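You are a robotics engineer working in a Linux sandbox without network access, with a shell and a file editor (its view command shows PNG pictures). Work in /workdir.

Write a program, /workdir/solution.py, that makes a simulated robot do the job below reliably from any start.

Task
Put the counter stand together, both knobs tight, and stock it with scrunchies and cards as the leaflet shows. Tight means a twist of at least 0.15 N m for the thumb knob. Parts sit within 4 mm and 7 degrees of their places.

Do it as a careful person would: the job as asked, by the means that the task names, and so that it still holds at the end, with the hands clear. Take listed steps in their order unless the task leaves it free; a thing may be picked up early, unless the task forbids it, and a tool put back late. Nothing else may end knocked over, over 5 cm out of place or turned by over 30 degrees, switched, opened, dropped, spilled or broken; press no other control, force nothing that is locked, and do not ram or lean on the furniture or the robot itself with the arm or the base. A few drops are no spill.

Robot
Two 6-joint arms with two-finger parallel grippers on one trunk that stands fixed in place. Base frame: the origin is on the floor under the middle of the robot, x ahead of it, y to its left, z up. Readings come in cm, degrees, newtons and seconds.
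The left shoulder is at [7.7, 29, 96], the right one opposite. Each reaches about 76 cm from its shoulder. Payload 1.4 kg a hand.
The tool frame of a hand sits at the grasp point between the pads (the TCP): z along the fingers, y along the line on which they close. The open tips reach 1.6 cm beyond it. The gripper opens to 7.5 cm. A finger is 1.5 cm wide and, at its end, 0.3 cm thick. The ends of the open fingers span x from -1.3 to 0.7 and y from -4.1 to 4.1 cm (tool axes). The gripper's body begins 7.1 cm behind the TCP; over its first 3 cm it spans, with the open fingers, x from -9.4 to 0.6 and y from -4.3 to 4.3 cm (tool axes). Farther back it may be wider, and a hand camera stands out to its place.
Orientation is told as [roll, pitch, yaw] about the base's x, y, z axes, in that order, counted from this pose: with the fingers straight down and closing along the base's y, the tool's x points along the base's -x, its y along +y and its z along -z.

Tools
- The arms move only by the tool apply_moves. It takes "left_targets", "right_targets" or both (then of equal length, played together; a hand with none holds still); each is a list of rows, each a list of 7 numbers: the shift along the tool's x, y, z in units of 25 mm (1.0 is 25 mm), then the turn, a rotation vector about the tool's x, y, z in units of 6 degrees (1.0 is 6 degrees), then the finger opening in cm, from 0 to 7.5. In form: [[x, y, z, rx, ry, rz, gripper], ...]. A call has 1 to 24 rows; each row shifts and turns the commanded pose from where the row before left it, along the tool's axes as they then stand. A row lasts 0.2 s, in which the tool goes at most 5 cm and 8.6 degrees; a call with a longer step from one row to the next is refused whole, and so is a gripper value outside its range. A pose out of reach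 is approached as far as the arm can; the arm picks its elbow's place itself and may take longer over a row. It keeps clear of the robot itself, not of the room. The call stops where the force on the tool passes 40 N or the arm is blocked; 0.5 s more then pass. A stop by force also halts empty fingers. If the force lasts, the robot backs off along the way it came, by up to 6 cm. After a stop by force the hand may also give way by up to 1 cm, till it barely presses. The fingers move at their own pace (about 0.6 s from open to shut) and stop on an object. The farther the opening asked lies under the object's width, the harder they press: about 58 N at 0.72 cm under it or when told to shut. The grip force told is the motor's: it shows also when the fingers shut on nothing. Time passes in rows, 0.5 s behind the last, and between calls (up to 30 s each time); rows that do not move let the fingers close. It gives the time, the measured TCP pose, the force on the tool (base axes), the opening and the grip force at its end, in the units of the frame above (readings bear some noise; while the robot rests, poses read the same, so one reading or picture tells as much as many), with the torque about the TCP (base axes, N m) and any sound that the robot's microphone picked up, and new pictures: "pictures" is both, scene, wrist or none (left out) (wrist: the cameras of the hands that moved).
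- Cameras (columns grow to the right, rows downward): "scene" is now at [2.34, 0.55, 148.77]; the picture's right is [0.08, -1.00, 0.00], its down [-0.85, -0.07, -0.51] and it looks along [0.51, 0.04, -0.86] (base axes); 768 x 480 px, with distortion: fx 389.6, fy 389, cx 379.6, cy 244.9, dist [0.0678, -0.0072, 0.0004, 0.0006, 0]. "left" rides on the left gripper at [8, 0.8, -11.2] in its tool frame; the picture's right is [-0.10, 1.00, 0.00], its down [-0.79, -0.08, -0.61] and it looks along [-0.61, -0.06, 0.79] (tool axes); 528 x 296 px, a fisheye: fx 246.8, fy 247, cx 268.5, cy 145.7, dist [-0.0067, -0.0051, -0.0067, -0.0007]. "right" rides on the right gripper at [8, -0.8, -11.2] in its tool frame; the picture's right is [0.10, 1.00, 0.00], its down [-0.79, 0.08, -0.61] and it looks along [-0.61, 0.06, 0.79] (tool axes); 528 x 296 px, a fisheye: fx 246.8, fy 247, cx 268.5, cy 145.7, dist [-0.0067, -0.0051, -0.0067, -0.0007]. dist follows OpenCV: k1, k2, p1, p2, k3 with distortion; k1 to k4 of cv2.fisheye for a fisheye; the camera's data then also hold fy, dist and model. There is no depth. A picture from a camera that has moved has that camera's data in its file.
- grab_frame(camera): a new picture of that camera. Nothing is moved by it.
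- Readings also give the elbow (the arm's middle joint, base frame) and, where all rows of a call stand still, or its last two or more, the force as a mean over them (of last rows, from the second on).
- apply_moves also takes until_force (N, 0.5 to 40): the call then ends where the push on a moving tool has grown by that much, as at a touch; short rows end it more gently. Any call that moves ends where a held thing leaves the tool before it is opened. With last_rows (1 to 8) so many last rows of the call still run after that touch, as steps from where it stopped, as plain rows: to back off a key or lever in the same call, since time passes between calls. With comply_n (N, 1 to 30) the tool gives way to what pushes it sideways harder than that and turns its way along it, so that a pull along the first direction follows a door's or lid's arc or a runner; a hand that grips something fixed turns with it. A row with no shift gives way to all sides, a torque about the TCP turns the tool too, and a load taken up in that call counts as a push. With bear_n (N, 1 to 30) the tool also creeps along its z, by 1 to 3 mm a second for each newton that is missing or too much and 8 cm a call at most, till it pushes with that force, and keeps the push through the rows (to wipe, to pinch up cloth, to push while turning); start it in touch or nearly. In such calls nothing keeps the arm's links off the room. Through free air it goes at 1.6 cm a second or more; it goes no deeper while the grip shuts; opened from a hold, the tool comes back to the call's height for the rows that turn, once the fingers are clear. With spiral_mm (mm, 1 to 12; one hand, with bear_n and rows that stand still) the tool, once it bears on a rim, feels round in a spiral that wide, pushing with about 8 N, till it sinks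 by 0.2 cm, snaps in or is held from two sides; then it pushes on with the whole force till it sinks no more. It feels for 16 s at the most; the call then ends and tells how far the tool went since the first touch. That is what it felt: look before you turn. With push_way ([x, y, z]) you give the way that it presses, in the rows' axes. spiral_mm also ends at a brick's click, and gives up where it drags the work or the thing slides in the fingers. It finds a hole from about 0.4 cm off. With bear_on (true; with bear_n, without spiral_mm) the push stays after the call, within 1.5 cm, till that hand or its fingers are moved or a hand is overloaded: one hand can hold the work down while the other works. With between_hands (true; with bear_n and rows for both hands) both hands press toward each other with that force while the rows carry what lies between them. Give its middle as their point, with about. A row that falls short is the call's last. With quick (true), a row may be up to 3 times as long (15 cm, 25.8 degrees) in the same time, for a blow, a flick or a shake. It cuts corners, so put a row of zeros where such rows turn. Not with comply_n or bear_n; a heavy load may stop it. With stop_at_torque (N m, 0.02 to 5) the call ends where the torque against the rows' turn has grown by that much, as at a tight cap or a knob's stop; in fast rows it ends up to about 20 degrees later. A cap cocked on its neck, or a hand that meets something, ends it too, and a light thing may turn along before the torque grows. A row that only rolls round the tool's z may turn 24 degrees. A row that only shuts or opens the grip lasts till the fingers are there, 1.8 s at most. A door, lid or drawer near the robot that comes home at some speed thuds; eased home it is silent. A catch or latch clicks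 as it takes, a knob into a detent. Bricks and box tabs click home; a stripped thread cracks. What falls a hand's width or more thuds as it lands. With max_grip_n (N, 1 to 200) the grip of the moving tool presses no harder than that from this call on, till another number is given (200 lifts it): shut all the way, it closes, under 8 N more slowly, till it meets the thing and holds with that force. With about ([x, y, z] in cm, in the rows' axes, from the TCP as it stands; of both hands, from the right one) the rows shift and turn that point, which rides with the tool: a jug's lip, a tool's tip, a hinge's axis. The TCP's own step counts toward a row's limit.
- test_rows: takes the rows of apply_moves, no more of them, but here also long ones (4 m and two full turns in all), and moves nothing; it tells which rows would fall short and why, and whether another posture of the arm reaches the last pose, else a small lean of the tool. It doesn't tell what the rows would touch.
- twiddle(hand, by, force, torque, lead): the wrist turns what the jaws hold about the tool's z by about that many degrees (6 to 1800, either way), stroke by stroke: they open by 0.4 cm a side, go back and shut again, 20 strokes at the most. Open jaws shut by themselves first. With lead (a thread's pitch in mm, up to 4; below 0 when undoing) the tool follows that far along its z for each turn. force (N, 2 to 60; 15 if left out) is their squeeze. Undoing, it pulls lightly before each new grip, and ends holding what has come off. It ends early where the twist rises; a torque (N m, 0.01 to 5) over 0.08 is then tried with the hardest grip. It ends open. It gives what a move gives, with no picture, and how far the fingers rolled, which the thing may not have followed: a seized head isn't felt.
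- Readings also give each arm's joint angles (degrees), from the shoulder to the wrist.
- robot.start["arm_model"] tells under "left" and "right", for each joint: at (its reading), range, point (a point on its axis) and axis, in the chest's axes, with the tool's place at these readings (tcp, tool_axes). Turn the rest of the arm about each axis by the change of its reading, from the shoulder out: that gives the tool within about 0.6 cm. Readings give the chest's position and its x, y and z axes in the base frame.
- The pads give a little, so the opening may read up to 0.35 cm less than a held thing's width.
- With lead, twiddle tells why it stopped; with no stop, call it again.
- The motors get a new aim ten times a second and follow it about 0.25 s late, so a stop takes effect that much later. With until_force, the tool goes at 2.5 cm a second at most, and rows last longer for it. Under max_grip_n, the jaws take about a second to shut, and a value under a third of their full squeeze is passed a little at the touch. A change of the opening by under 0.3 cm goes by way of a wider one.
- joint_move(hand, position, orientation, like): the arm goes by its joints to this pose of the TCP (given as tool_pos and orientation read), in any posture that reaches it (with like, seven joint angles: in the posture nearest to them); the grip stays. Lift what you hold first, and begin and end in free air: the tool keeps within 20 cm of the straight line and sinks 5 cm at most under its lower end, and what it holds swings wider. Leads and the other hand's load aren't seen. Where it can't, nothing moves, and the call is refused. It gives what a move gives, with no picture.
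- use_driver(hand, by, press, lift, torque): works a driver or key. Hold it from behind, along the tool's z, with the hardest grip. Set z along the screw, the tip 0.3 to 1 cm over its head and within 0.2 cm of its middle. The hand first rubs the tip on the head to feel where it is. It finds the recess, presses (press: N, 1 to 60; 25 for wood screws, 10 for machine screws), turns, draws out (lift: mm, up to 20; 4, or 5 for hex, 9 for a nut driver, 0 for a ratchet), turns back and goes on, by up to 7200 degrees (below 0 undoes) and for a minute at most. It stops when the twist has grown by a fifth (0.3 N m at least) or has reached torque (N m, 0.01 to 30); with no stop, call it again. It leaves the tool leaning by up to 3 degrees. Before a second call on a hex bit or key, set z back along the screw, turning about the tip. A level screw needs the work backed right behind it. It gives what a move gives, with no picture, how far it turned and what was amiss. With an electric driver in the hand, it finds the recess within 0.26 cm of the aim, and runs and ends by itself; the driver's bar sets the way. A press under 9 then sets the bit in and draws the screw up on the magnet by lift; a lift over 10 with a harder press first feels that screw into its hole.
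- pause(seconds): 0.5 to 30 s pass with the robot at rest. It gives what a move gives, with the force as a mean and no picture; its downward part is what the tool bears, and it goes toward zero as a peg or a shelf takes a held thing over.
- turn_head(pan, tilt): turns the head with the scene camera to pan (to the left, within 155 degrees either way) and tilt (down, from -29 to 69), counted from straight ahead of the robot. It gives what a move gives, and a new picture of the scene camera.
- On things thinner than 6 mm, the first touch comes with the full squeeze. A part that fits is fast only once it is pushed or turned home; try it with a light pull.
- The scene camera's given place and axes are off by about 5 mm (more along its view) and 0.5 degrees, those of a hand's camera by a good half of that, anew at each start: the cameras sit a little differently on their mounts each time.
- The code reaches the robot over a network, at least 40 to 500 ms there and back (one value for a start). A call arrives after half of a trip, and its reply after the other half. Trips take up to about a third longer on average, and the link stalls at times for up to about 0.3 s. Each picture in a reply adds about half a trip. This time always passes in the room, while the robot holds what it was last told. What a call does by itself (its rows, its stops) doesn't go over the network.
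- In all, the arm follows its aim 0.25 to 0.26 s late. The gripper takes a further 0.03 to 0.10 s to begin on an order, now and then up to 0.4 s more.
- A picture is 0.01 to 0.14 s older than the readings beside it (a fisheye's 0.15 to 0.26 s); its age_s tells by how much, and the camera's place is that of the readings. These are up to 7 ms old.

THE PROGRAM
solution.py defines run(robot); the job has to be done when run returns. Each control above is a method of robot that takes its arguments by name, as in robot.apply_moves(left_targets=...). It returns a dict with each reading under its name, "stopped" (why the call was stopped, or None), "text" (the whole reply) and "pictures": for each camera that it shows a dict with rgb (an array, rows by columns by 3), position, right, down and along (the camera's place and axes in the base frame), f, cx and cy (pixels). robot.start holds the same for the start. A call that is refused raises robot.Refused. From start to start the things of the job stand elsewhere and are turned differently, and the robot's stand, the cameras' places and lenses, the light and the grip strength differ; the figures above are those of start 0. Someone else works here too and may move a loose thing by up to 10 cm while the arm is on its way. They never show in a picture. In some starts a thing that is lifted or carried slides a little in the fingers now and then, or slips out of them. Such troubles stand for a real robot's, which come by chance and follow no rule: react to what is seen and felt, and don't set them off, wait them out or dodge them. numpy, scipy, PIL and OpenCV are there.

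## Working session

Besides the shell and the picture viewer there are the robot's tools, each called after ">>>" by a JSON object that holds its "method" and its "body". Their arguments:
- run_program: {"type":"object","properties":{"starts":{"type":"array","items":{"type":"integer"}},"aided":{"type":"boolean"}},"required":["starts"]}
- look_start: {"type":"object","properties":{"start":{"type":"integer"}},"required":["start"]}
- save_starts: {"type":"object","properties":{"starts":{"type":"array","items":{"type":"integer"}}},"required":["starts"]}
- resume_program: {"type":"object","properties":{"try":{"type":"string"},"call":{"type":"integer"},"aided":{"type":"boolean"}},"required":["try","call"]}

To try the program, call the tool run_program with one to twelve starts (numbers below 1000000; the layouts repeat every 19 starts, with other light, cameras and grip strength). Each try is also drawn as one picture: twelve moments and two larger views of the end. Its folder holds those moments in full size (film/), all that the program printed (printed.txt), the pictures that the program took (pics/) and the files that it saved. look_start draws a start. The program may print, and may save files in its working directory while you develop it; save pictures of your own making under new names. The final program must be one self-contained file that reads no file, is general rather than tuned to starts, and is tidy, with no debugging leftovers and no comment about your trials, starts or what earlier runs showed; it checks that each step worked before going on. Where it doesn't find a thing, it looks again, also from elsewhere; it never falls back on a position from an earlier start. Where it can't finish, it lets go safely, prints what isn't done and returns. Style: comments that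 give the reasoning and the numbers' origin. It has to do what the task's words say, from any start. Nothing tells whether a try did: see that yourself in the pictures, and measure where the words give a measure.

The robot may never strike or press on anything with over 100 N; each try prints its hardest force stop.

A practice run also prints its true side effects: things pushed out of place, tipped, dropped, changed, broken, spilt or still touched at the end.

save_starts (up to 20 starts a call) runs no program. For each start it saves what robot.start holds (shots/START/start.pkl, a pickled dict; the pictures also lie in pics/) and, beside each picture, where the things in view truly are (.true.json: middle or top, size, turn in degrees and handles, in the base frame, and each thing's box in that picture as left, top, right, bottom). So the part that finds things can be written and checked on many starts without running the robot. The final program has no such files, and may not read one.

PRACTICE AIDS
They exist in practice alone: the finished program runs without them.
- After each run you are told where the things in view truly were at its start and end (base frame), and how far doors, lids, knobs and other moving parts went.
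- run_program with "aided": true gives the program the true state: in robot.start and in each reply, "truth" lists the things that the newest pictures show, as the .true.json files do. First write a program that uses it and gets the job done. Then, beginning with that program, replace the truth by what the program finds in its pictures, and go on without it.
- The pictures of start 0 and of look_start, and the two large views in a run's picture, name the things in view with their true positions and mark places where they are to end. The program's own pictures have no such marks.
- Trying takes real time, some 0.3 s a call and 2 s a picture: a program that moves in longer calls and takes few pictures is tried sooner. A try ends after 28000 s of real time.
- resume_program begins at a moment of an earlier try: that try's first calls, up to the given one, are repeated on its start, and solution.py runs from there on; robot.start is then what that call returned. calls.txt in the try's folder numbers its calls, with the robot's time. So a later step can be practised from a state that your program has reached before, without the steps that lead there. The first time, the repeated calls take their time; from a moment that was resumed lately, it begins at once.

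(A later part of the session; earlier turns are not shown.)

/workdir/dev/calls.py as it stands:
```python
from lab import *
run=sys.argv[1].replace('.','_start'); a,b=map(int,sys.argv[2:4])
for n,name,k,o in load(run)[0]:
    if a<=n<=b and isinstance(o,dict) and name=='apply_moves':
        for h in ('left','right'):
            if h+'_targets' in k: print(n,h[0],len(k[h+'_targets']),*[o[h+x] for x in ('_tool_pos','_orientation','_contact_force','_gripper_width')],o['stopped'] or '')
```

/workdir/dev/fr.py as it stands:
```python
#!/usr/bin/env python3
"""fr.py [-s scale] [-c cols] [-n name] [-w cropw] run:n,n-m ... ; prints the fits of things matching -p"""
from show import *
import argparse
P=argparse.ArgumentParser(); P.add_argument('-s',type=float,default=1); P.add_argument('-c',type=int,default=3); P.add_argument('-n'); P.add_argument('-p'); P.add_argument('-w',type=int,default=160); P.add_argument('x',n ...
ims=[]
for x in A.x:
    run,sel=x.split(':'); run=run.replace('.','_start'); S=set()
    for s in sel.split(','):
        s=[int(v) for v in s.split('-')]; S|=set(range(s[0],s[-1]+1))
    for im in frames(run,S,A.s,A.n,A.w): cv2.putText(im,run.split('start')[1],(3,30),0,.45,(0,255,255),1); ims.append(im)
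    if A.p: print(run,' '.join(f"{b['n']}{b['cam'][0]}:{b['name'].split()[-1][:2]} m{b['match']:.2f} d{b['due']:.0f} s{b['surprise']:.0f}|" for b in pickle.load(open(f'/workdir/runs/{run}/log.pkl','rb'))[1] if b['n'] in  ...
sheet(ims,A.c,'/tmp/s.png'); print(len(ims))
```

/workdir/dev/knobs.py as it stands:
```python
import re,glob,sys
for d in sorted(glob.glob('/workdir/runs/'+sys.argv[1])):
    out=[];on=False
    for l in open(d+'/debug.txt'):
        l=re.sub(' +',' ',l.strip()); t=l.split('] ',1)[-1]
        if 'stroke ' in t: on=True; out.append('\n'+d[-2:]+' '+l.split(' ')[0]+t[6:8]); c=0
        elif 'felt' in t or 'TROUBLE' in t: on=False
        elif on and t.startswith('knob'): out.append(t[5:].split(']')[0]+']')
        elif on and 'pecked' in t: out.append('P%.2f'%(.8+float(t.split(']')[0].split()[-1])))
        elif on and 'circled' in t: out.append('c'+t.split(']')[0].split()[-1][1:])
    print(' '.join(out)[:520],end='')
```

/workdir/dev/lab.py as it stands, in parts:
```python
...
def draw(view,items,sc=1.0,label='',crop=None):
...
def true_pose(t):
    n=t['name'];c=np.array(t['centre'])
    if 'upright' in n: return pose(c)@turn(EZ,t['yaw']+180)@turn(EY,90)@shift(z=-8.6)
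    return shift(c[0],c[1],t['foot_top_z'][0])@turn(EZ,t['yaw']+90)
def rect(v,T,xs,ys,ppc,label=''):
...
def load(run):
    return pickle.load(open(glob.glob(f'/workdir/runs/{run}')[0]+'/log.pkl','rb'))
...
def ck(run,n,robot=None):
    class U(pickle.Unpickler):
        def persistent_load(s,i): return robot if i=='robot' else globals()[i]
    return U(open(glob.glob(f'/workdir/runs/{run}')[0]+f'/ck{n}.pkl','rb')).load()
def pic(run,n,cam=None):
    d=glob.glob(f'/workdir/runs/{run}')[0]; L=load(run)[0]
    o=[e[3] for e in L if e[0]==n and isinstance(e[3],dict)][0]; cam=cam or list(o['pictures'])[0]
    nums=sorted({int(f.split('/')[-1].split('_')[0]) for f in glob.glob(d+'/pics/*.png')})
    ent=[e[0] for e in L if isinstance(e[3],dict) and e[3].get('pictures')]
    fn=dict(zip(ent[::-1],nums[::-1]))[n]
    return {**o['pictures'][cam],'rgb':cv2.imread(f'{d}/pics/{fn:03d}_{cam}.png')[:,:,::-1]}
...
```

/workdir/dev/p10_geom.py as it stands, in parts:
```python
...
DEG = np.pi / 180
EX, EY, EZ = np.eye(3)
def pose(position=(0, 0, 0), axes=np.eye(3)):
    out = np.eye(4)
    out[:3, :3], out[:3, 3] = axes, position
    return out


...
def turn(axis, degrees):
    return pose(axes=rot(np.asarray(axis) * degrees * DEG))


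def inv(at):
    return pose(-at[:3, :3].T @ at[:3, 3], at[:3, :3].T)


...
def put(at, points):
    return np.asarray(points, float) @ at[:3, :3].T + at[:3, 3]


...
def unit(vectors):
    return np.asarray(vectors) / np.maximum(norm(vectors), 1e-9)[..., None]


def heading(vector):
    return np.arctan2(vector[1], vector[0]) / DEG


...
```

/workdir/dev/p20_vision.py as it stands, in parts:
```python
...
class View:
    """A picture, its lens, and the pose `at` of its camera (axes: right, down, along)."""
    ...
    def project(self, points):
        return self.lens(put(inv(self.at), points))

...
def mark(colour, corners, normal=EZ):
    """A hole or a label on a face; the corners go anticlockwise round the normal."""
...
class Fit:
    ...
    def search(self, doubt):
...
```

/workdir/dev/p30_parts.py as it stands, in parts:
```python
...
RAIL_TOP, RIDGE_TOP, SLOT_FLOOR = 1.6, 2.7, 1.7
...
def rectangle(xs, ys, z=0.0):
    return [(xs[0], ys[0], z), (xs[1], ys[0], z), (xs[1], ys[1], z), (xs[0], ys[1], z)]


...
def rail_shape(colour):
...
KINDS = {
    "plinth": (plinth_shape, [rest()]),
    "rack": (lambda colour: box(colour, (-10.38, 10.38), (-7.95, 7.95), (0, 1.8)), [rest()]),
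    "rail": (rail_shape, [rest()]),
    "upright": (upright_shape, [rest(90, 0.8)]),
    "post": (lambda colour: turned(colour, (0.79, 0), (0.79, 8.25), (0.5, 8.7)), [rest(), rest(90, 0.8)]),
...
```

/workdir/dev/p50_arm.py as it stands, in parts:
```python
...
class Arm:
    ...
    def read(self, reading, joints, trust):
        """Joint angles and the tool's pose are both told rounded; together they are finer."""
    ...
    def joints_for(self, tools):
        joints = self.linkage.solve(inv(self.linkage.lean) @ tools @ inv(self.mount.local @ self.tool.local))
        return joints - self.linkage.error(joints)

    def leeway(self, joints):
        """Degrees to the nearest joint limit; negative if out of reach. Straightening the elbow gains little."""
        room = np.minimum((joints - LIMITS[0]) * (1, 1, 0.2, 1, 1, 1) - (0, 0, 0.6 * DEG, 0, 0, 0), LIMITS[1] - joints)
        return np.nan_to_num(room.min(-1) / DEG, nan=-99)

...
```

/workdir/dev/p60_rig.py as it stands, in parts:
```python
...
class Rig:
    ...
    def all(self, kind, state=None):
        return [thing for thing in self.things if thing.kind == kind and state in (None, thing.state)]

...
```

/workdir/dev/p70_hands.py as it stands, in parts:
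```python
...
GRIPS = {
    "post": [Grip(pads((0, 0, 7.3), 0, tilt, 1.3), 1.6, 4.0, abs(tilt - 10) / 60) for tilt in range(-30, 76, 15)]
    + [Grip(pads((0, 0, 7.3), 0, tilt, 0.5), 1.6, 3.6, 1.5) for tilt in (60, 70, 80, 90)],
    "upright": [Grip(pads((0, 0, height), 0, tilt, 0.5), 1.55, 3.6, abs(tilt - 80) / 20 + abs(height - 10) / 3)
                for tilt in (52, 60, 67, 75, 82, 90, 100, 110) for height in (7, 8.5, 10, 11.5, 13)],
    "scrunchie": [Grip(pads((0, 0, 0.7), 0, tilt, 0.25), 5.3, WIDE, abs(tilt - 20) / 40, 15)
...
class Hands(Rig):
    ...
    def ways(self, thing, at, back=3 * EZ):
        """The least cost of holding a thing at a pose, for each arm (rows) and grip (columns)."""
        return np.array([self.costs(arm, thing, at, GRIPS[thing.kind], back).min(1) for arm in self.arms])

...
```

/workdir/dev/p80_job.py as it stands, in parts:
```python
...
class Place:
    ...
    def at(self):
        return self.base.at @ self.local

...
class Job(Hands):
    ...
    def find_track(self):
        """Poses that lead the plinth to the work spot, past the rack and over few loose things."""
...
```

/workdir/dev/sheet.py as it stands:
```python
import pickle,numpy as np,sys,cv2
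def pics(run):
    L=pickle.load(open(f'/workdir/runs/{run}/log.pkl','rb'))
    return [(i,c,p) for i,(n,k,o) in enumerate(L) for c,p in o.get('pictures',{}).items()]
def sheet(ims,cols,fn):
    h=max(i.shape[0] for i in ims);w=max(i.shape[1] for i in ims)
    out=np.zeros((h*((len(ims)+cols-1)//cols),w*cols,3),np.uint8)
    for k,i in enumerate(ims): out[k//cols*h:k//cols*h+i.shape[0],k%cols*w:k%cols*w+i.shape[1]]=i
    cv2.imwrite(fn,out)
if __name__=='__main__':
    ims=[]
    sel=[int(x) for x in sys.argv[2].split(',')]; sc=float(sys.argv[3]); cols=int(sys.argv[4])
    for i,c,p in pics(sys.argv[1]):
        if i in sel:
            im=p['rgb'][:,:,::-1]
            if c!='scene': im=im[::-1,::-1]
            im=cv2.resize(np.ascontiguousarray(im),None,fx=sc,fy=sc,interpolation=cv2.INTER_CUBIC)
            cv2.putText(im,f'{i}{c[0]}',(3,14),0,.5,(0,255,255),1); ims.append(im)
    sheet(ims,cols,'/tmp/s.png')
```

View /tmp/s.png

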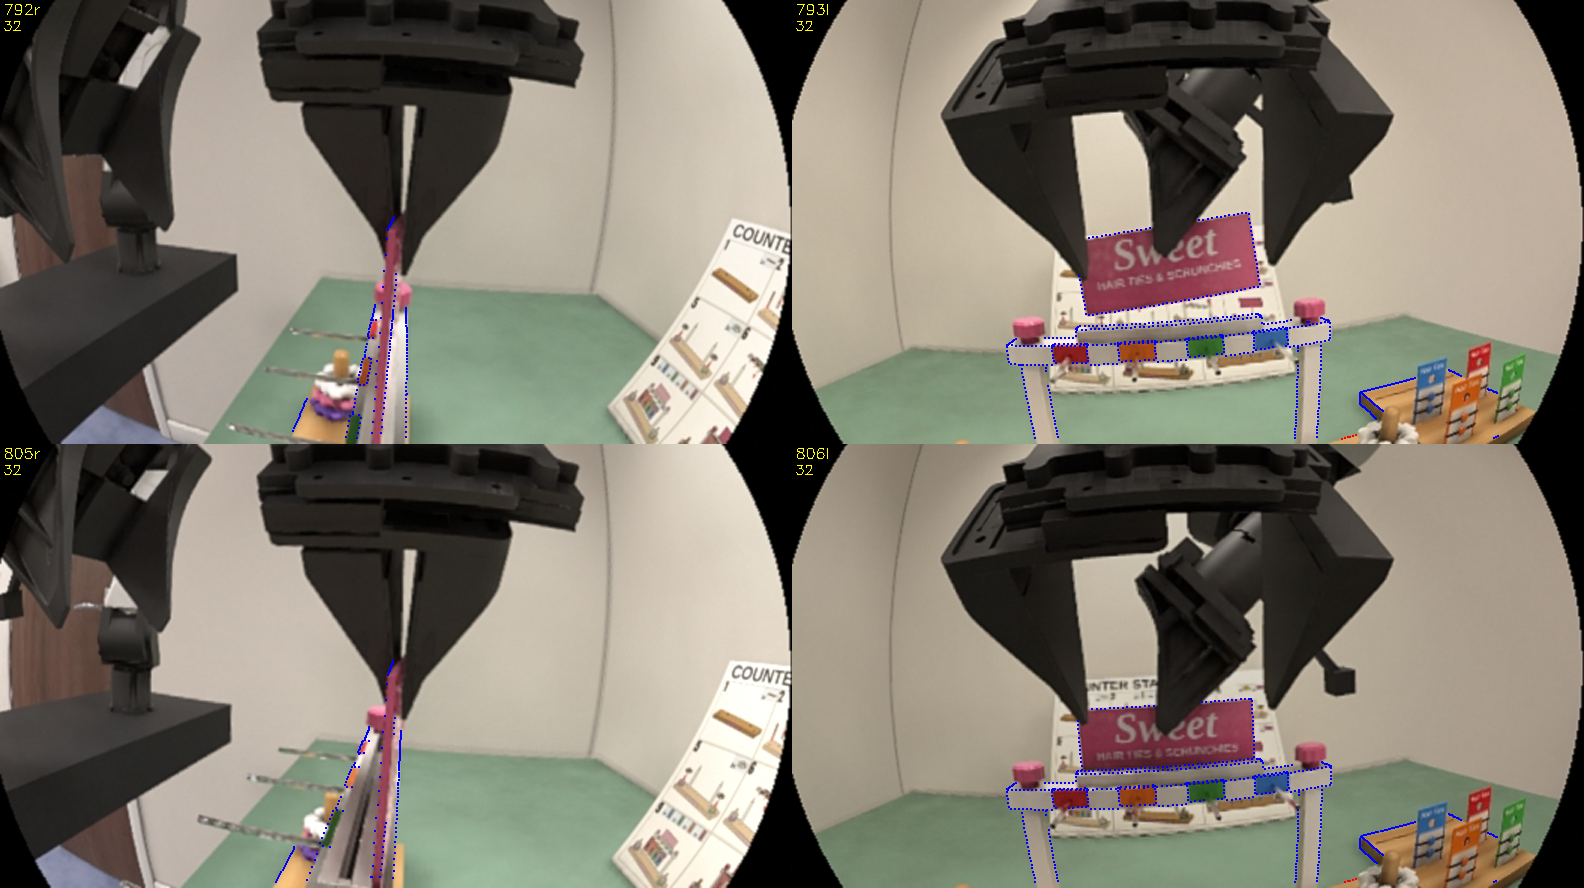

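```bash
cd /workdir/dev; cat show.py | head -30; cat > a_.py <<'E'
from lab import *
ims=[]
for run,ns in (('038_start32',(770,792,805)),('038_start42',(811,814,825))):
    L,obs=load(run)
    for n in ns:
        v=View(pic(run,n)); B=[b for b in obs if b['n']==n]; v.at=B[-1]['view']
        r=[b for b in B if 'rail' in b['name']][0]; h=[b for b in B if 'header' in b['name']][0]
        rail=B[-1]['view']@inv(r['view'])@r['at']
        c=v.project(put(rail,[(0,3,2.7)]))[0]
        sh=rail_shape('white')+mark('dark',rectangle((-.2,.2),(-7.1,7.1),RIDGE_TOP))
        ims.append(draw(v,[(sh,rail,(255,0,0)),(KINDS['header'][0]('pink'),h['at'],(0,255,0))],5,f'{run[-2:]} {n}',crop=((c[0],65),90,130)))
sheet(ims,3,'/tmp/s.png')
E
python3 a_.py
```

```text
#!/usr/bin/env python3
"""show.py run a-b[,c] [scale] [cols] [name filter -> crop round it] [cropw]"""
import sys,pickle,glob,cv2,numpy as np,os
sys.path.insert(0,'/workdir/dev')
from sheet import sheet
def frames(run,sel,sc=1.0,name=None,cw=160):
    d=glob.glob(f'/workdir/runs/{run}')[0]
    log,obs=pickle.load(open(d+'/log.pkl','rb'))
    files=sorted(glob.glob(d+'/pics/*.png'),key=lambda f:int(os.path.basename(f).split('_')[0]))
    nums=sorted({int(os.path.basename(f).split('_')[0]) for f in files})
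    ent=[(n,o) for n,_,k,o in log if isinstance(o,dict) and o.get('pictures')]
    ims=[]
    for (n,o),fn in list(zip(ent[::-1],nums[::-1]))[::-1]:
        if n not in sel: continue
        for c in o['pictures']:
            im=cv2.imread(f'{d}/pics/{fn:03d}_{c}.png'); my=[b for b in obs if b['n']==n and b['cam']==c]
            im=cv2.resize(im,None,fx=sc,fy=sc,interpolation=cv2.INTER_CUBIC if sc>=1 else cv2.INTER_AREA)
            for b in my if not os.environ.get('RAW') else []:
                for key,col in ((('guess',(0,255,255)),) if os.environ.get('GUESS') else ())+(('fit',(255,0,0) if b['good'] else (0,0,255)),):
                    for p in b[key]:
                        x,y=np.rint((p+.5)*sc-.5).astype(int); im[y:y+1+(sc>1.4),x:x+1+(sc>1.4)]=col
            lab=f'{n}{c[0]}'
            if name:
                m=[b for b in my if name in b['name'] and len(b['fit'])]
                if not m: continue
                x,y=(m[-1]['fit'].min(0)+m[-1]['fit'].max(0))/2
                im=cv2.getRectSubPix(im,(int(cw*sc),int(cw*.75*sc)),(float(x*sc),float(y*sc))); lab+=f" m{m[-1]['match']:.2f} d{m[-1]['due']:.0f} s{m[-1]['surprise']:.0f}"
            elif c=='scene' and not os.environ.get('FULL'): im=cv2.getRectSubPix(im,(int(528*sc),int(296*sc)),(384*sc,225*sc))
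            if c!='scene': im=im[::-1,::-1]
            im=np.ascontiguousarray(im); cv2.putText(im,lab,(3,14),0,.5,(0,255,255),1); ims.append(im)
```

View /tmp/s.png

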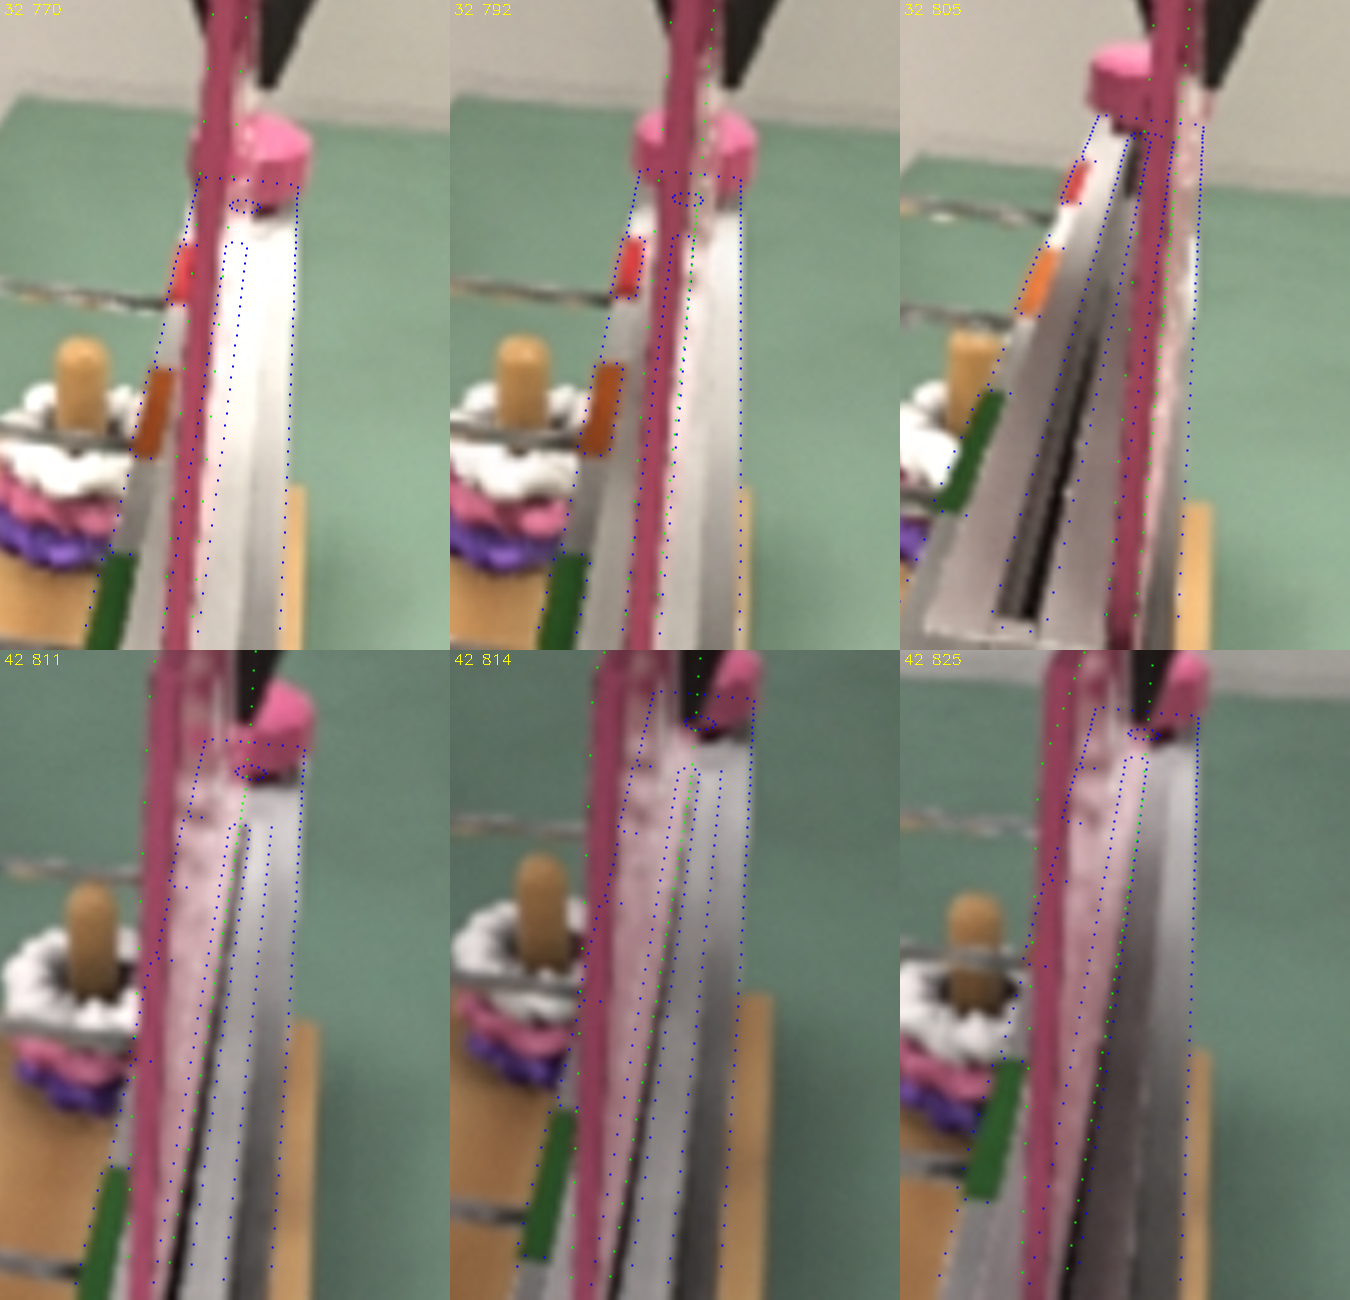

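```bash
cd /workdir/dev; python3 knobs.py '038*' | cut -c1-250; ./D 038.33 345 432 150 | head -40; ./D 038.40 120 150 150
```

```text
31 [356 l [ 0.2 -0.11 2.3 ] [0. 0.01 1.42] P0.71 [ 0.01 -0.14 0.44] [ 0.11 -0.02 0.6 ] 
31 [547 r [0.03 0.15 2.53] [-0.3 0.03 1.2 ] P0.53 [-0.02 -0.17 0.48] [-0.05 -0.14 0.56]
32 [355 l [-0.05 -0.11 2.35] [0.05 0.16 1.33] P0.61 [ 0.1 -0.04 0.52] [0.15 0.01 0.58] 
32 [548 r [-0.09 0.18 2.3 ] [-0.45 -0.02 1.67] P0.79 [ 0.11 -0.11 0.56] [ 0.12 -0.12 0.48]
33 [361 l [0.26 0.08 2.45] [ 0.02 -0. 1.27] P0.68 [0.07 0.05 0.69] [0.29 0.22 1.52] [ 0.26 -0.08 1.74] [ 0.24 -0.1 1.78] P0.72 [0.07 0. 0.72] [0.32 0.3 1.58] [ 0.08 -0.03 1.38] [ 0.05 -0.09 1.57] P0.67 [ 0.07 -0.13 0.71] [0.66 0.06 1.17] [ 0.38 -0.15
33 [435 l [0.04 0.21 2.42] [ 0.08 -0.11 1.39] P0.75 [-0.01 -0.13 0.79] [0.19 0.14 1.45] [-0.04 -0.08 1.41] [-0.04 -0.14 1.51] P0.75 [-0.02 -0.15 0.8 ] [0.35 0.1 1.22] [0.14 0.17 1.29] [0.13 0.12 1.41]
34 [412 l [-0.06 0.13 2.35] [0.14 0.2 1.49] P0.45 [-0.11 0.02 0.41] [-0.01 0.14 0.57] 
34 [594 r [0.05 0.16 2.42] [0.13 0.2 1.53] P0.54 [-0.07 -0.12 0.46] [-0.12 -0.09 0.57]
35 [400 l [ 0.29 -0.03 2.29] [0.13 0.04 1.25] P0.60 [0.11 0.11 0.51] [0.16 0.2 0.64] 
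35 [591 r [-0.14 0.33 2.38] [-0.04 -0.06 1.37] P0.49 [ 0.01 -0.14 0.43] [ 0.02 -0.18 0.46]
36 [415 l [-0.01 -0.09 2.45] [ 0.24 -0.07 1.63] P0.82 [-0.04 0.05 0.49] [0.06 0.13 0.62] 
36 [608 r [ 0.02 -0.01 2.2 ] [-0.01 -0.12 1.3 ] P0.44 [ 0.05 -0.15 0.4 ] [ 0.03 -0.16 0.45]
37 [392 l [ 0.02 -0.19 2.29] [-0.03 0.06 1.41] P0.60 [ 0.1 -0. 0.52] [0.17 0.14 0.62] 
37 [584 r [-0.16 0.1 2.36] [-0.13 0.02 1.36] P0.74 [-0.11 0. 0.53] [-0.13 -0.08 0.57]
38 [450 l [-0.11 -0.19 2.57] [ 0.05 -0.08 1.27] P0.92 [0.12 0.11 0.62] [0.14 0.21 0.67] 
38 [658 r [ 0.29 -0.17 2.39] [-0.01 -0.12 1.45] P0.64 [ 0.01 -0.12 0.47] [-0.01 -0.07 0.51]
39 [378 l [ 0.18 -0.09 2.3 ] [ 0.11 -0.02 1.38] P0.58 [0.01 0.05 0.45] [0.14 0.2 0.69] 
39 [568 r [-0.33 -0.02 2.28] [-0.54 -0.26 1.55] P0.76 [-0.1 -0.03 0.58] [-0.11 -0.03 0.53]
41 [381 l [-0.14 -0. 2.29] [0.1 0.05 1.39] P0.76 [-0. 0.01 0.44] [0.1 0.16 0.58] 
41 [580 r [-0.17 0.07 2.43] [-0.15 -0.2 1.28] P0.54 [ 0.03 -0.06 0.38] [ 0.01 -0.17 0.37]
42 [364 l [-0.16 0.02 2.36] [0.02 0.02 1.51] P0.78 [-0.02 0.16 0.57] [0.01 0.24 0.65] 
42 [570 r [-0.02 -0.24 2.34] [-0.42 -0.16 1.51] P0.73 [ 0.21 -0.25 0.71] [ 0.49 -0.11 1.29] [ 0.44 -0.1 1.44] [ 0.49 -0.16 1.56] P0.54 [ 0.02 -0.07 0.45] [-0.01 -0.14 0.5 ]
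[346] rail [-0.06 0.01 0.07 -0.1 0.05 0.16] [([41.0, 2.6, 90.9], [89.5, 92.3], -95.0)]
[350] rail [-0.08 -0.01 0.03 -0.05 2.04 0.06] [([41.1, 2.6, 90.9], [89.6, 92.3], -95.0)]
[350] CHECKPOINT left pink knob
[361] stroke left 26 0.0
[362] knob [0.26 0.08 2.45]
[365] knob [ 0.02 -0. 1.27]
[374] pecked 0 [ 0.05 -0.09 -0.12]
[377] knob [0.07 0.05 0.69]
[379] knob [0.29 0.22 1.52] pulled 1.63 0.77
[383] knob [ 0.26 -0.08 1.74] pulled 1.76 0.84
[384] knob [ 0.24 -0.1 1.78]
[389] pecked 0 [ 0.06 -0.07 -0.08]
[392] knob [0.07 0. 0.72]
[394] knob [0.32 0.3 1.58] pulled 1.63 0.75
[398] knob [ 0.08 -0.03 1.38] pulled 1.4 0.84
[399] knob [ 0.05 -0.09 1.57]
[406] pecked 0 [ 0.01 -0.14 -0.13]
[409] knob [ 0.07 -0.13 0.71]
[411] knob [0.66 0.06 1.17] pulled 1.26 0.72
[415] knob [ 0.38 -0.15 1.52] pulled 1.51 0.87
[416] knob [ 0.36 -0.16 1.57]
[424] pecked 0 [ 0.17 -0.15 0. ]
[427] knob [ 0.07 -0.08 0.77]
[429] knob [0.31 0.27 1.42] pulled 1.62 0.74
[431] TROUBLE the left pink knob does not take the thread
[133] stood 1.52
[134] wiggled 2.05
[137] seen 1.88 [-0. 0.08 -0.08 0.93 -0.78 0.29]
[139] CHECKPOINT left purple scrunchie
[139] TROUBLE no way to move the white rail
[145] CHECKPOINT left purple scrunchie
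[145] TROUBLE no way to move the white rail
[146] CHECKPOINT left purple scrunchie
[146] TROUBLE no way to move the white rail
[147] CHECKPOINT left purple scrunchie
[147] TROUBLE no way to move the white rail
[148] CHECKPOINT left purple scrunchie
[148] TROUBLE no way to move the white rail
[148] CHECKPOINT end
[148] cpu 41.27
```

```bash
cd /workdir/dev; cat > a_.py <<'E'
from lab import *
import re
for d in sorted(glob.glob('/workdir/runs/03[68]_*')):
    m=re.search(r'\[(\d+) \d+s\] CHECKPOINT presented',open(d+'/debug.txt').read())
    if not m: continue
    j=ck(d.split('/')[-1],int(m[1])); place=[p for p in j.places if p.kind=='header'][0]; h,=j.all('header')
    c=j.ways(h,h.at,4*EZ)+j.ways(h,place.at,2.5*EZ); a,g=np.unravel_index(c.argmin(),c.shape); arm=j.arms[a]; G=GRIPS['header'][g]
    out=[]
    for s,end in ((6,1),(0,1),(6,-1),(10,-1)):
        corner=np.array([0,7*end,0]); J=arm.joints_for(np.array([place.at@pose(corner+(0,-.8*end,up))@turn(EX,-s*end)@pose(-corner)@G.at for up in (0,2.4)]))
        out.append(arm.leeway(J).min())
    print(d[-2:],a,g,np.isfinite(c[a,:8]).astype(int),np.array(out),(arm.joints_for(place.at@G.at)/DEG).round())
E
python3 a_.py
```

```text
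21 1 2 [0 1 1 1 1 1 1 0] [4.67 7.34 8.27 9.24] [ 33.  33. -22.  51.  32. -51.]
22 1 2 [0 1 1 1 1 1 1 1] [5.31 7.95 8.89 9.89] [ 35.  31. -19.  49.  30. -47.]
23 1 2 [0 1 1 0 1 1 0 0] [4.63 7.31 8.25 9.23] [ 31.  34. -22.  54.  36. -52.]
24 1 3 [0 0 1 1 0 0 1 1] [ 8.32 10.4  11.27 12.15] [ 30.  27.  -7.  40.  38. -46.]
26 1 3 [1 1 1 1 1 1 1 1] [ 8.48 10.67 11.6  12.52] [ 33.  25.  -6.  32.  38. -46.]
27 1 3 [0 1 1 1 1 1 1 1] [ 7.26  9.32 10.19 11.02] [ 30.  30. -12.  46.  43. -51.]
29 1 3 [0 1 1 1 1 1 1 1] [ 6.67  8.88  9.81 10.69] [ 32.  30. -14.  41.  41. -51.]
30 1 2 [0 1 1 0 1 1 0 0] [5.17 7.75 8.67 9.64] [ 34.  32. -20.  49.  34. -48.]
31 1 1 [0 1 1 0 1 1 0 0] [0.94 5.1  6.18 7.39] [ 36.  38. -32.  59.  28. -45.]
32 1 3 [0 1 1 1 1 1 1 1] [ 7.83  9.96 10.85 11.74] [ 33.  28.  -9.  40.  40. -47.]
34 1 3 [0 0 0 1 0 0 1 1] [ 8.42 10.43 11.3  12.13] [ 31.  26.  -7.  38.  43. -48.]
35 1 3 [0 0 0 1 0 0 1 1] [ 7.97 10.04 10.91 11.77] [ 29.  28.  -9.  43.  42. -48.]
36 1 3 [0 0 1 1 0 0 1 1] [ 8.79 10.83 11.7  12.57] [ 34.  25.  -5.  38.  39. -44.]
37 1 2 [0 1 1 0 1 1 0 0] [5.01 7.52 8.41 9.34] [ 33.  33. -21.  54.  33. -52.]
38 1 3 [1 1 1 1 1 1 1 1] [ 8.57 10.2  10.9  11.52] [ 28.  26.  -7.  47.  45. -56.]
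39 1 3 [0 0 1 1 0 0 1 1] [ 6.98  9.16 10.06 10.96] [ 31.  31. -13.  44.  40. -51.]
41 1 2 [1 1 1 1 1 1 1 1] [ 6.21  8.68  9.58 10.55] [ 35.  29. -15.  46.  29. -46.]
42 1 2 [0 1 1 0 1 1 0 0] [4.74 7.45 8.4  9.4 ] [ 31.  33. -21.  53.  36. -51.]
```

```bash
cd /workdir/dev; grep -h "pecked 0 " /workdir/runs/038_start{31,32,34,35,36,37,38,39,41,42}/debug.txt | grep -v "\] *pecked 0 \[.\{25,\}" | tr -s ' ' | cut -d' ' -f5- | tr '\n' ' '; RAW=1 ./fr.py -c 4 -s 4 -w 100 -n knob -p knob,rail 038.33:365,377,379,409,446 038.34:428 038.35:416 038.42:586
```

```text
[ 0.04 -0.17 -0.09] [-0.02 0.21 -0.27] [-0.02 -0.02 -0.19] [-0.03 0.12 -0.01] [-0.15 0.05 -0.35] [-0.13 0.05 -0.26] [-0. -0.06 -0.2 ] [ 0.08 0.15 -0.31] [ 0.17 -0.14 0.02] [-0.05 0.09 -0.36] [ 0.09 -0.06 -0.2 ] [-0.04 0.17 -0.06] [ 0.17 -0.17 0.12] [-0.02 0.18 -0.16] [-0.06 0.01 -0.22] [ 0.02 0.01 -0.04] [ 0.09 -0.21 -0.04] [-0.06 0.11 -0.26] [-0.01 -0.13 -0.02] [-0.02 0.2 -0.07] [-0.05 0.07 -0.26] 038_start33 365l:ra m0.83 d74 s1| 365l:kn m0.62 d38 s0| 377l:ra m0.77 d50 s0| 377l:kn m0.60 d38 s0| 409l:ra m0.82 d52 s3| 409l:kn m0.50 d38 s0|
038_start34 
038_start35 
038_start42 586r:ra m0.88 d111 s2| 586r:kn m0.98 d34 s0|
4
```

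View /tmp/s.png

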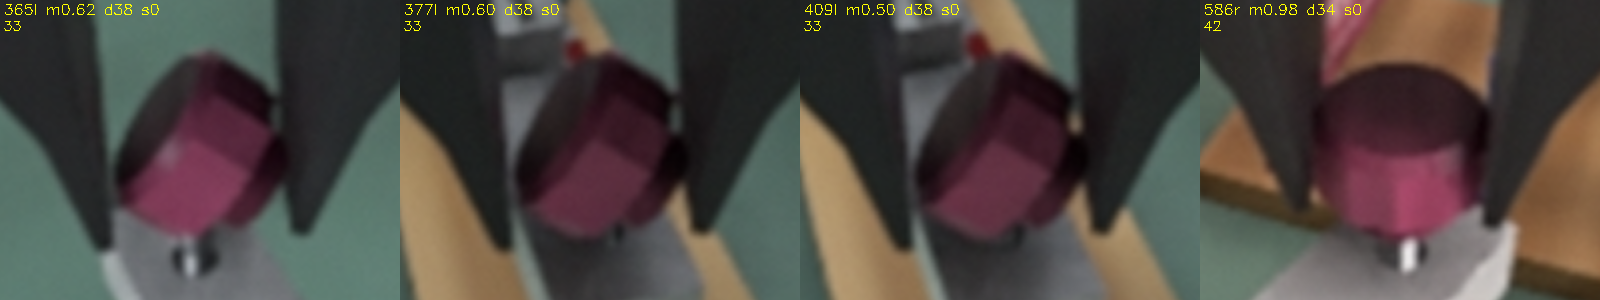

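```bash
cd /workdir/dev; python3 calls.py 038.33 350 361 | cut -c1-200; ./fr.py -c 4 -s 4 -w 100 -n knob -p knob 038.33:140-362,431-434
```

```text
351 l 9 [27.72, 24.51, 79.72] [-1.2, -13.8, -44.2] [0.9, 0.1, 2.2] 4.56 
353 l 3 [28.4, 24.78, 78.73] [-1.1, -13.8, -44.7] [-3.6, -0.4, 1.9] 4.47 
354 l 7 [28.22, 24.74, 77.7] [-0.9, -13.6, -44.6] [-0.3, 0.4, 2.2] 4.47 
356 l 5 [28.27, 24.83, 75.62] [-0.9, -13.6, -44.4] [0.1, -0.9, 2.1] 4.47 
357 l 1 [28.24, 24.93, 75.58] [-1.0, -13.5, -44.2] [1.8, -1.0, 1.8] 2.64 
358 l 4 [28.47, 24.88, 78.81] [-0.7, -13.8, -44.3] [-0.4, -0.4, -1.9] 2.63 
360 r 20 [26.79, -46.19, 102.14] [-2.2, -22.2, 19.1] [1.9, -0.9, 0.6] 3.54 
361 l 15 [44.56, 13.97, 95.3] [-1.3, -11.8, -19.6] [7.0, -1.7, 2.9] 2.64 
038_start33 158r:kn m0.91 d42 s3| 161r:kn m0.75 d47 s0| 168r:kn m0.75 d37 s1| 247s:kn m0.94 d13 s2| 247s:kn m1.00 d10 s0| 352l:kn m0.57 d39 s10| 355l:kn m0.62 d43 s2| 362l:kn m0.63 d39 s2| 434s:kn m1.00 d10 s0|
8
```

View /tmp/s.png

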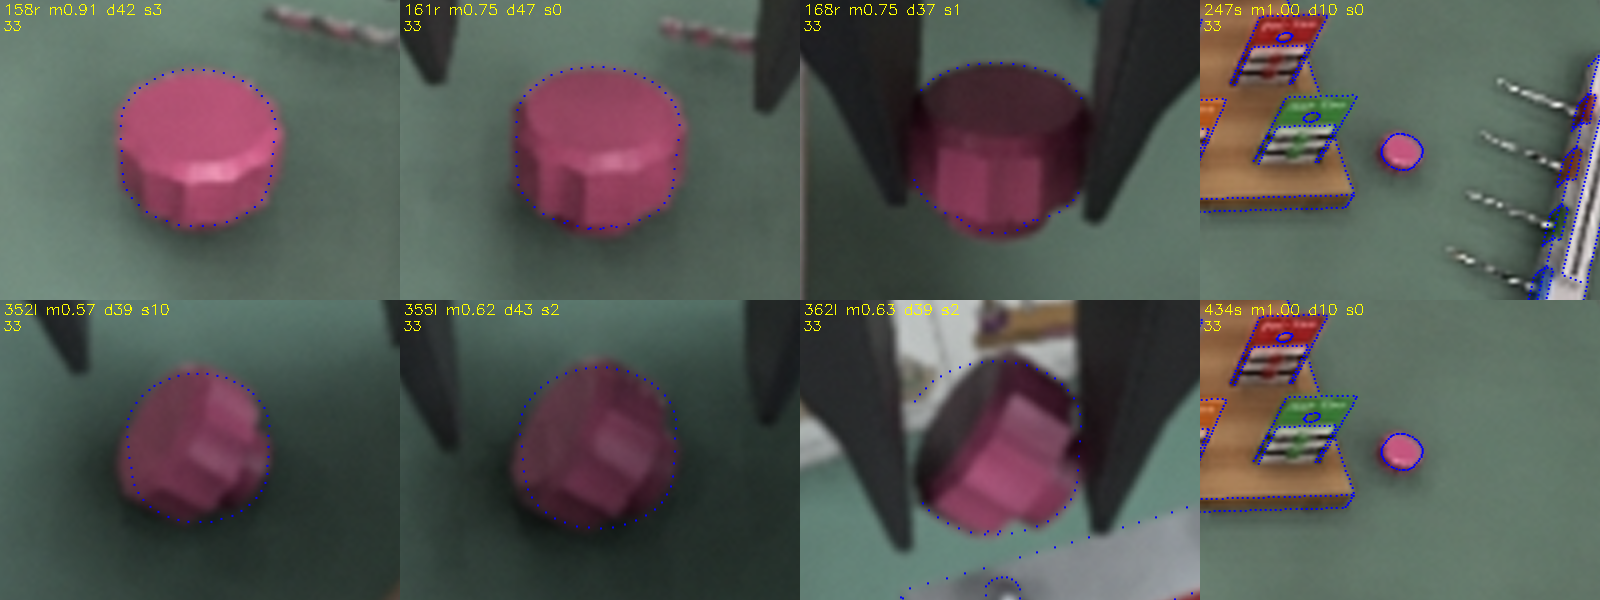

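```bash
cd /workdir/dev; python3 calls.py 038.33 160 174 | cut -c1-200; cat > a_.py <<'E'
from lab import *
run='038_start33'; L,obs=load(run); ims=[]
K=[b for b in obs if b['n']==352 and 'knob' in b['name']][0]['at']; c=put(K,(0,0,1.2)); print(c)
print([(b['n'],put(b['at'],(0,0,0)),b['at'][2,:3]) for b in obs if 'knob' in b['name'] and b['n'] in(158,161,168,247)])
seen=set()
for b in obs:
    if 168<=b['n']<352 and b['n'] not in seen:
        seen.add(b['n']); 
        r=unit(put(inv(b['view']),c))
        if r[2]<.5: continue
        v=View(pic(run,b['n'])); v.at=b['view']; p=v.project(c[None])[0]
        if 10<p[0]<v.rgb.shape[1]-10 and 5<p[1]<v.rgb.shape[0]-5: ims.append(draw(v,[],3,str(b['n'])+b['cam'][0],crop=(p,70,60)))
sheet(ims[:21],7,'/tmp/s.png')
for e in L:
    if isinstance(e[3],dict) and 150<e[0]<360:
        k=[(t['centre'],t['foot_top_z']) for t in e[3].get('truth') or [] if 'knob' in t['name']]
        if k and e[3].get('pictures'): print(e[0],k)
E
python3 a_.py
```

```text
160 r 7 [35.8, -40.62, 78.1] [-2.0, -25.4, -16.3] [1.4, 1.0, 2.0] 4.44 
162 r 5 [35.8, -40.46, 76.17] [-1.9, -25.0, -16.0] [0.8, 0.0, 1.7] 4.44 
163 r 1 [35.73, -40.42, 76.01] [-1.9, -25.0, -16.0] [-2.8, -0.9, 1.6] 2.51 
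164 r 4 [35.88, -40.39, 79.27] [-1.7, -25.2, -15.8] [-3.2, 1.2, -1.2] 2.51 
166 r 24 [33.5, 19.63, 81.84] [-0.7, -26.0, 65.6] [-6.9, -13.4, -0.3] 2.51 
167 r 4 [27.11, 23.97, 80.38] [-0.7, -26.2, 73.6] [-3.3, -8.6, -0.7] 2.51 
169 r 9 [27.19, 23.98, 77.36] [-1.1, -26.9, 73.3] [0.6, 0.5, 2.2] 2.51 
170 r 1 [27.19, 23.88, 77.09] [-1.3, -26.6, 73.3] [-1.2, -1.7, 1.4] 3.75 
171 r 4 [27.3, 23.77, 79.93] [-1.3, -26.4, 73.1] [-1.2, 0.4, -1.6] 3.75 
172 l 19 [55.18, 24.06, 83.15] [-0.4, -40.3, -28.2] [-8.0, 1.9, 0.9] 3.63 
174 l 3 [55.79, 23.51, 82.33] [-0.6, -40.1, -28.0] [-4.8, 1.6, 0.9] 3.63 
[28.7  24.42 75.2 ]
[(158, array([ 36.47, -40.57,  74.  ]), array([-0.,  0.,  1.])), (161, array([ 36.47, -40.58,  74.  ]), array([-0.,  0.,  1.])), (168, array([27.9 , 24.14, 77.53]), array([-0.,  0.,  1.])), (247, array([28.32, 24.29, 74.  ]), array([-0.,  0.,  1.])), (247, array([ 48.05, -41.63,  74.  ]), array([-0.,  0.,  1.]))]
```

View /tmp/s.png

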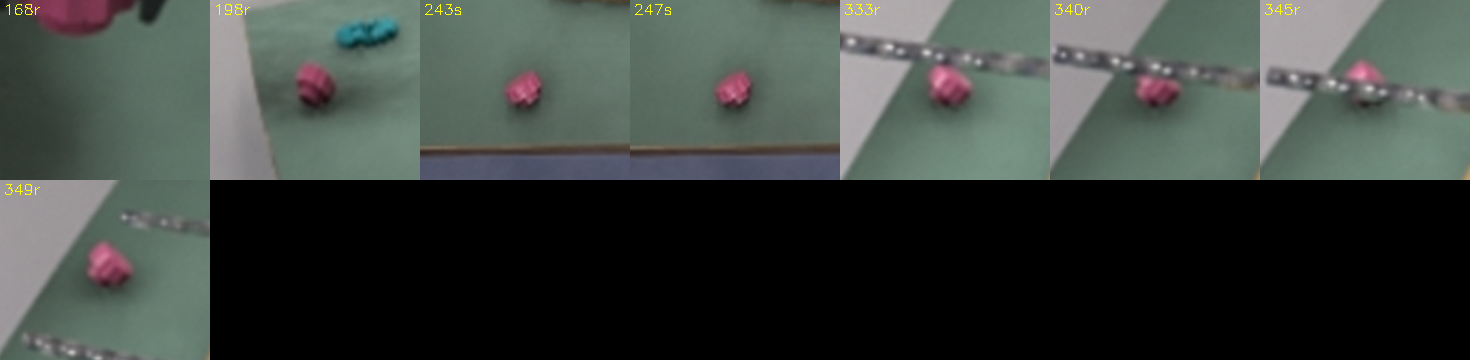

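```bash
cd /workdir/dev; cat > a_.py <<'E'
from lab import *
j=ck('038_start40',145); r=j.rail
print(r.at[:3,3],heading(r.at[:,0]),j.plinth.at[:3,3],heading(j.plinth.at[:,0]))
here=j.ways(r,r.at,4*EZ); print(np.isfinite(here).sum(1))
track,swept,mv=j.find_track(); print([str(m) for m in mv],track[-1][:3,3])
spots=j.spots(r,swept); print(len(spots)); there=[j.ways(r,at,4*EZ) for at in spots]
for at,w in zip(spots,there): print(at[:2,3].round(),round(heading(at[:,0])),np.isfinite(w).sum(1),(here+w).min().round(1),end=' | ')
E
python3 a_.py; FULL=1 ./fr.py -c 1 -s 1.3 038.40:145
```

```text
[48.17 -1.34 74.02] 0.4840457986396629 [56.11  3.35 73.96] -0.4087402018247401
[0 0]
['white rail', 'pink knob'] [40.  2. 74.]
15
[ 46. -46.] 90 [ 0 20] inf | [ 46. -52.] -90 [ 0 18] inf | [32. 54.] -180 [24  0] inf | [ 58. -46.] 90 [0 8] inf | [ 44. -48.] 60 [ 0 20] inf | [ 60. -46.] 120 [0 6] inf | [ 58. -50.] -90 [0 6] inf | [44. 58.] -60 [16  0] inf | [38. 56.] 0 [20  0] inf | [42. 56.] -30 [18  0] inf | [ 60. -50.] -60 [0 2] inf | [44. 60.] -90 [16  0] inf | [46. 66.] 90 [0 0] inf | [ 66. -44.] 150 [0 0] inf | [56. 60.] -90 [6 0] inf | 1
```

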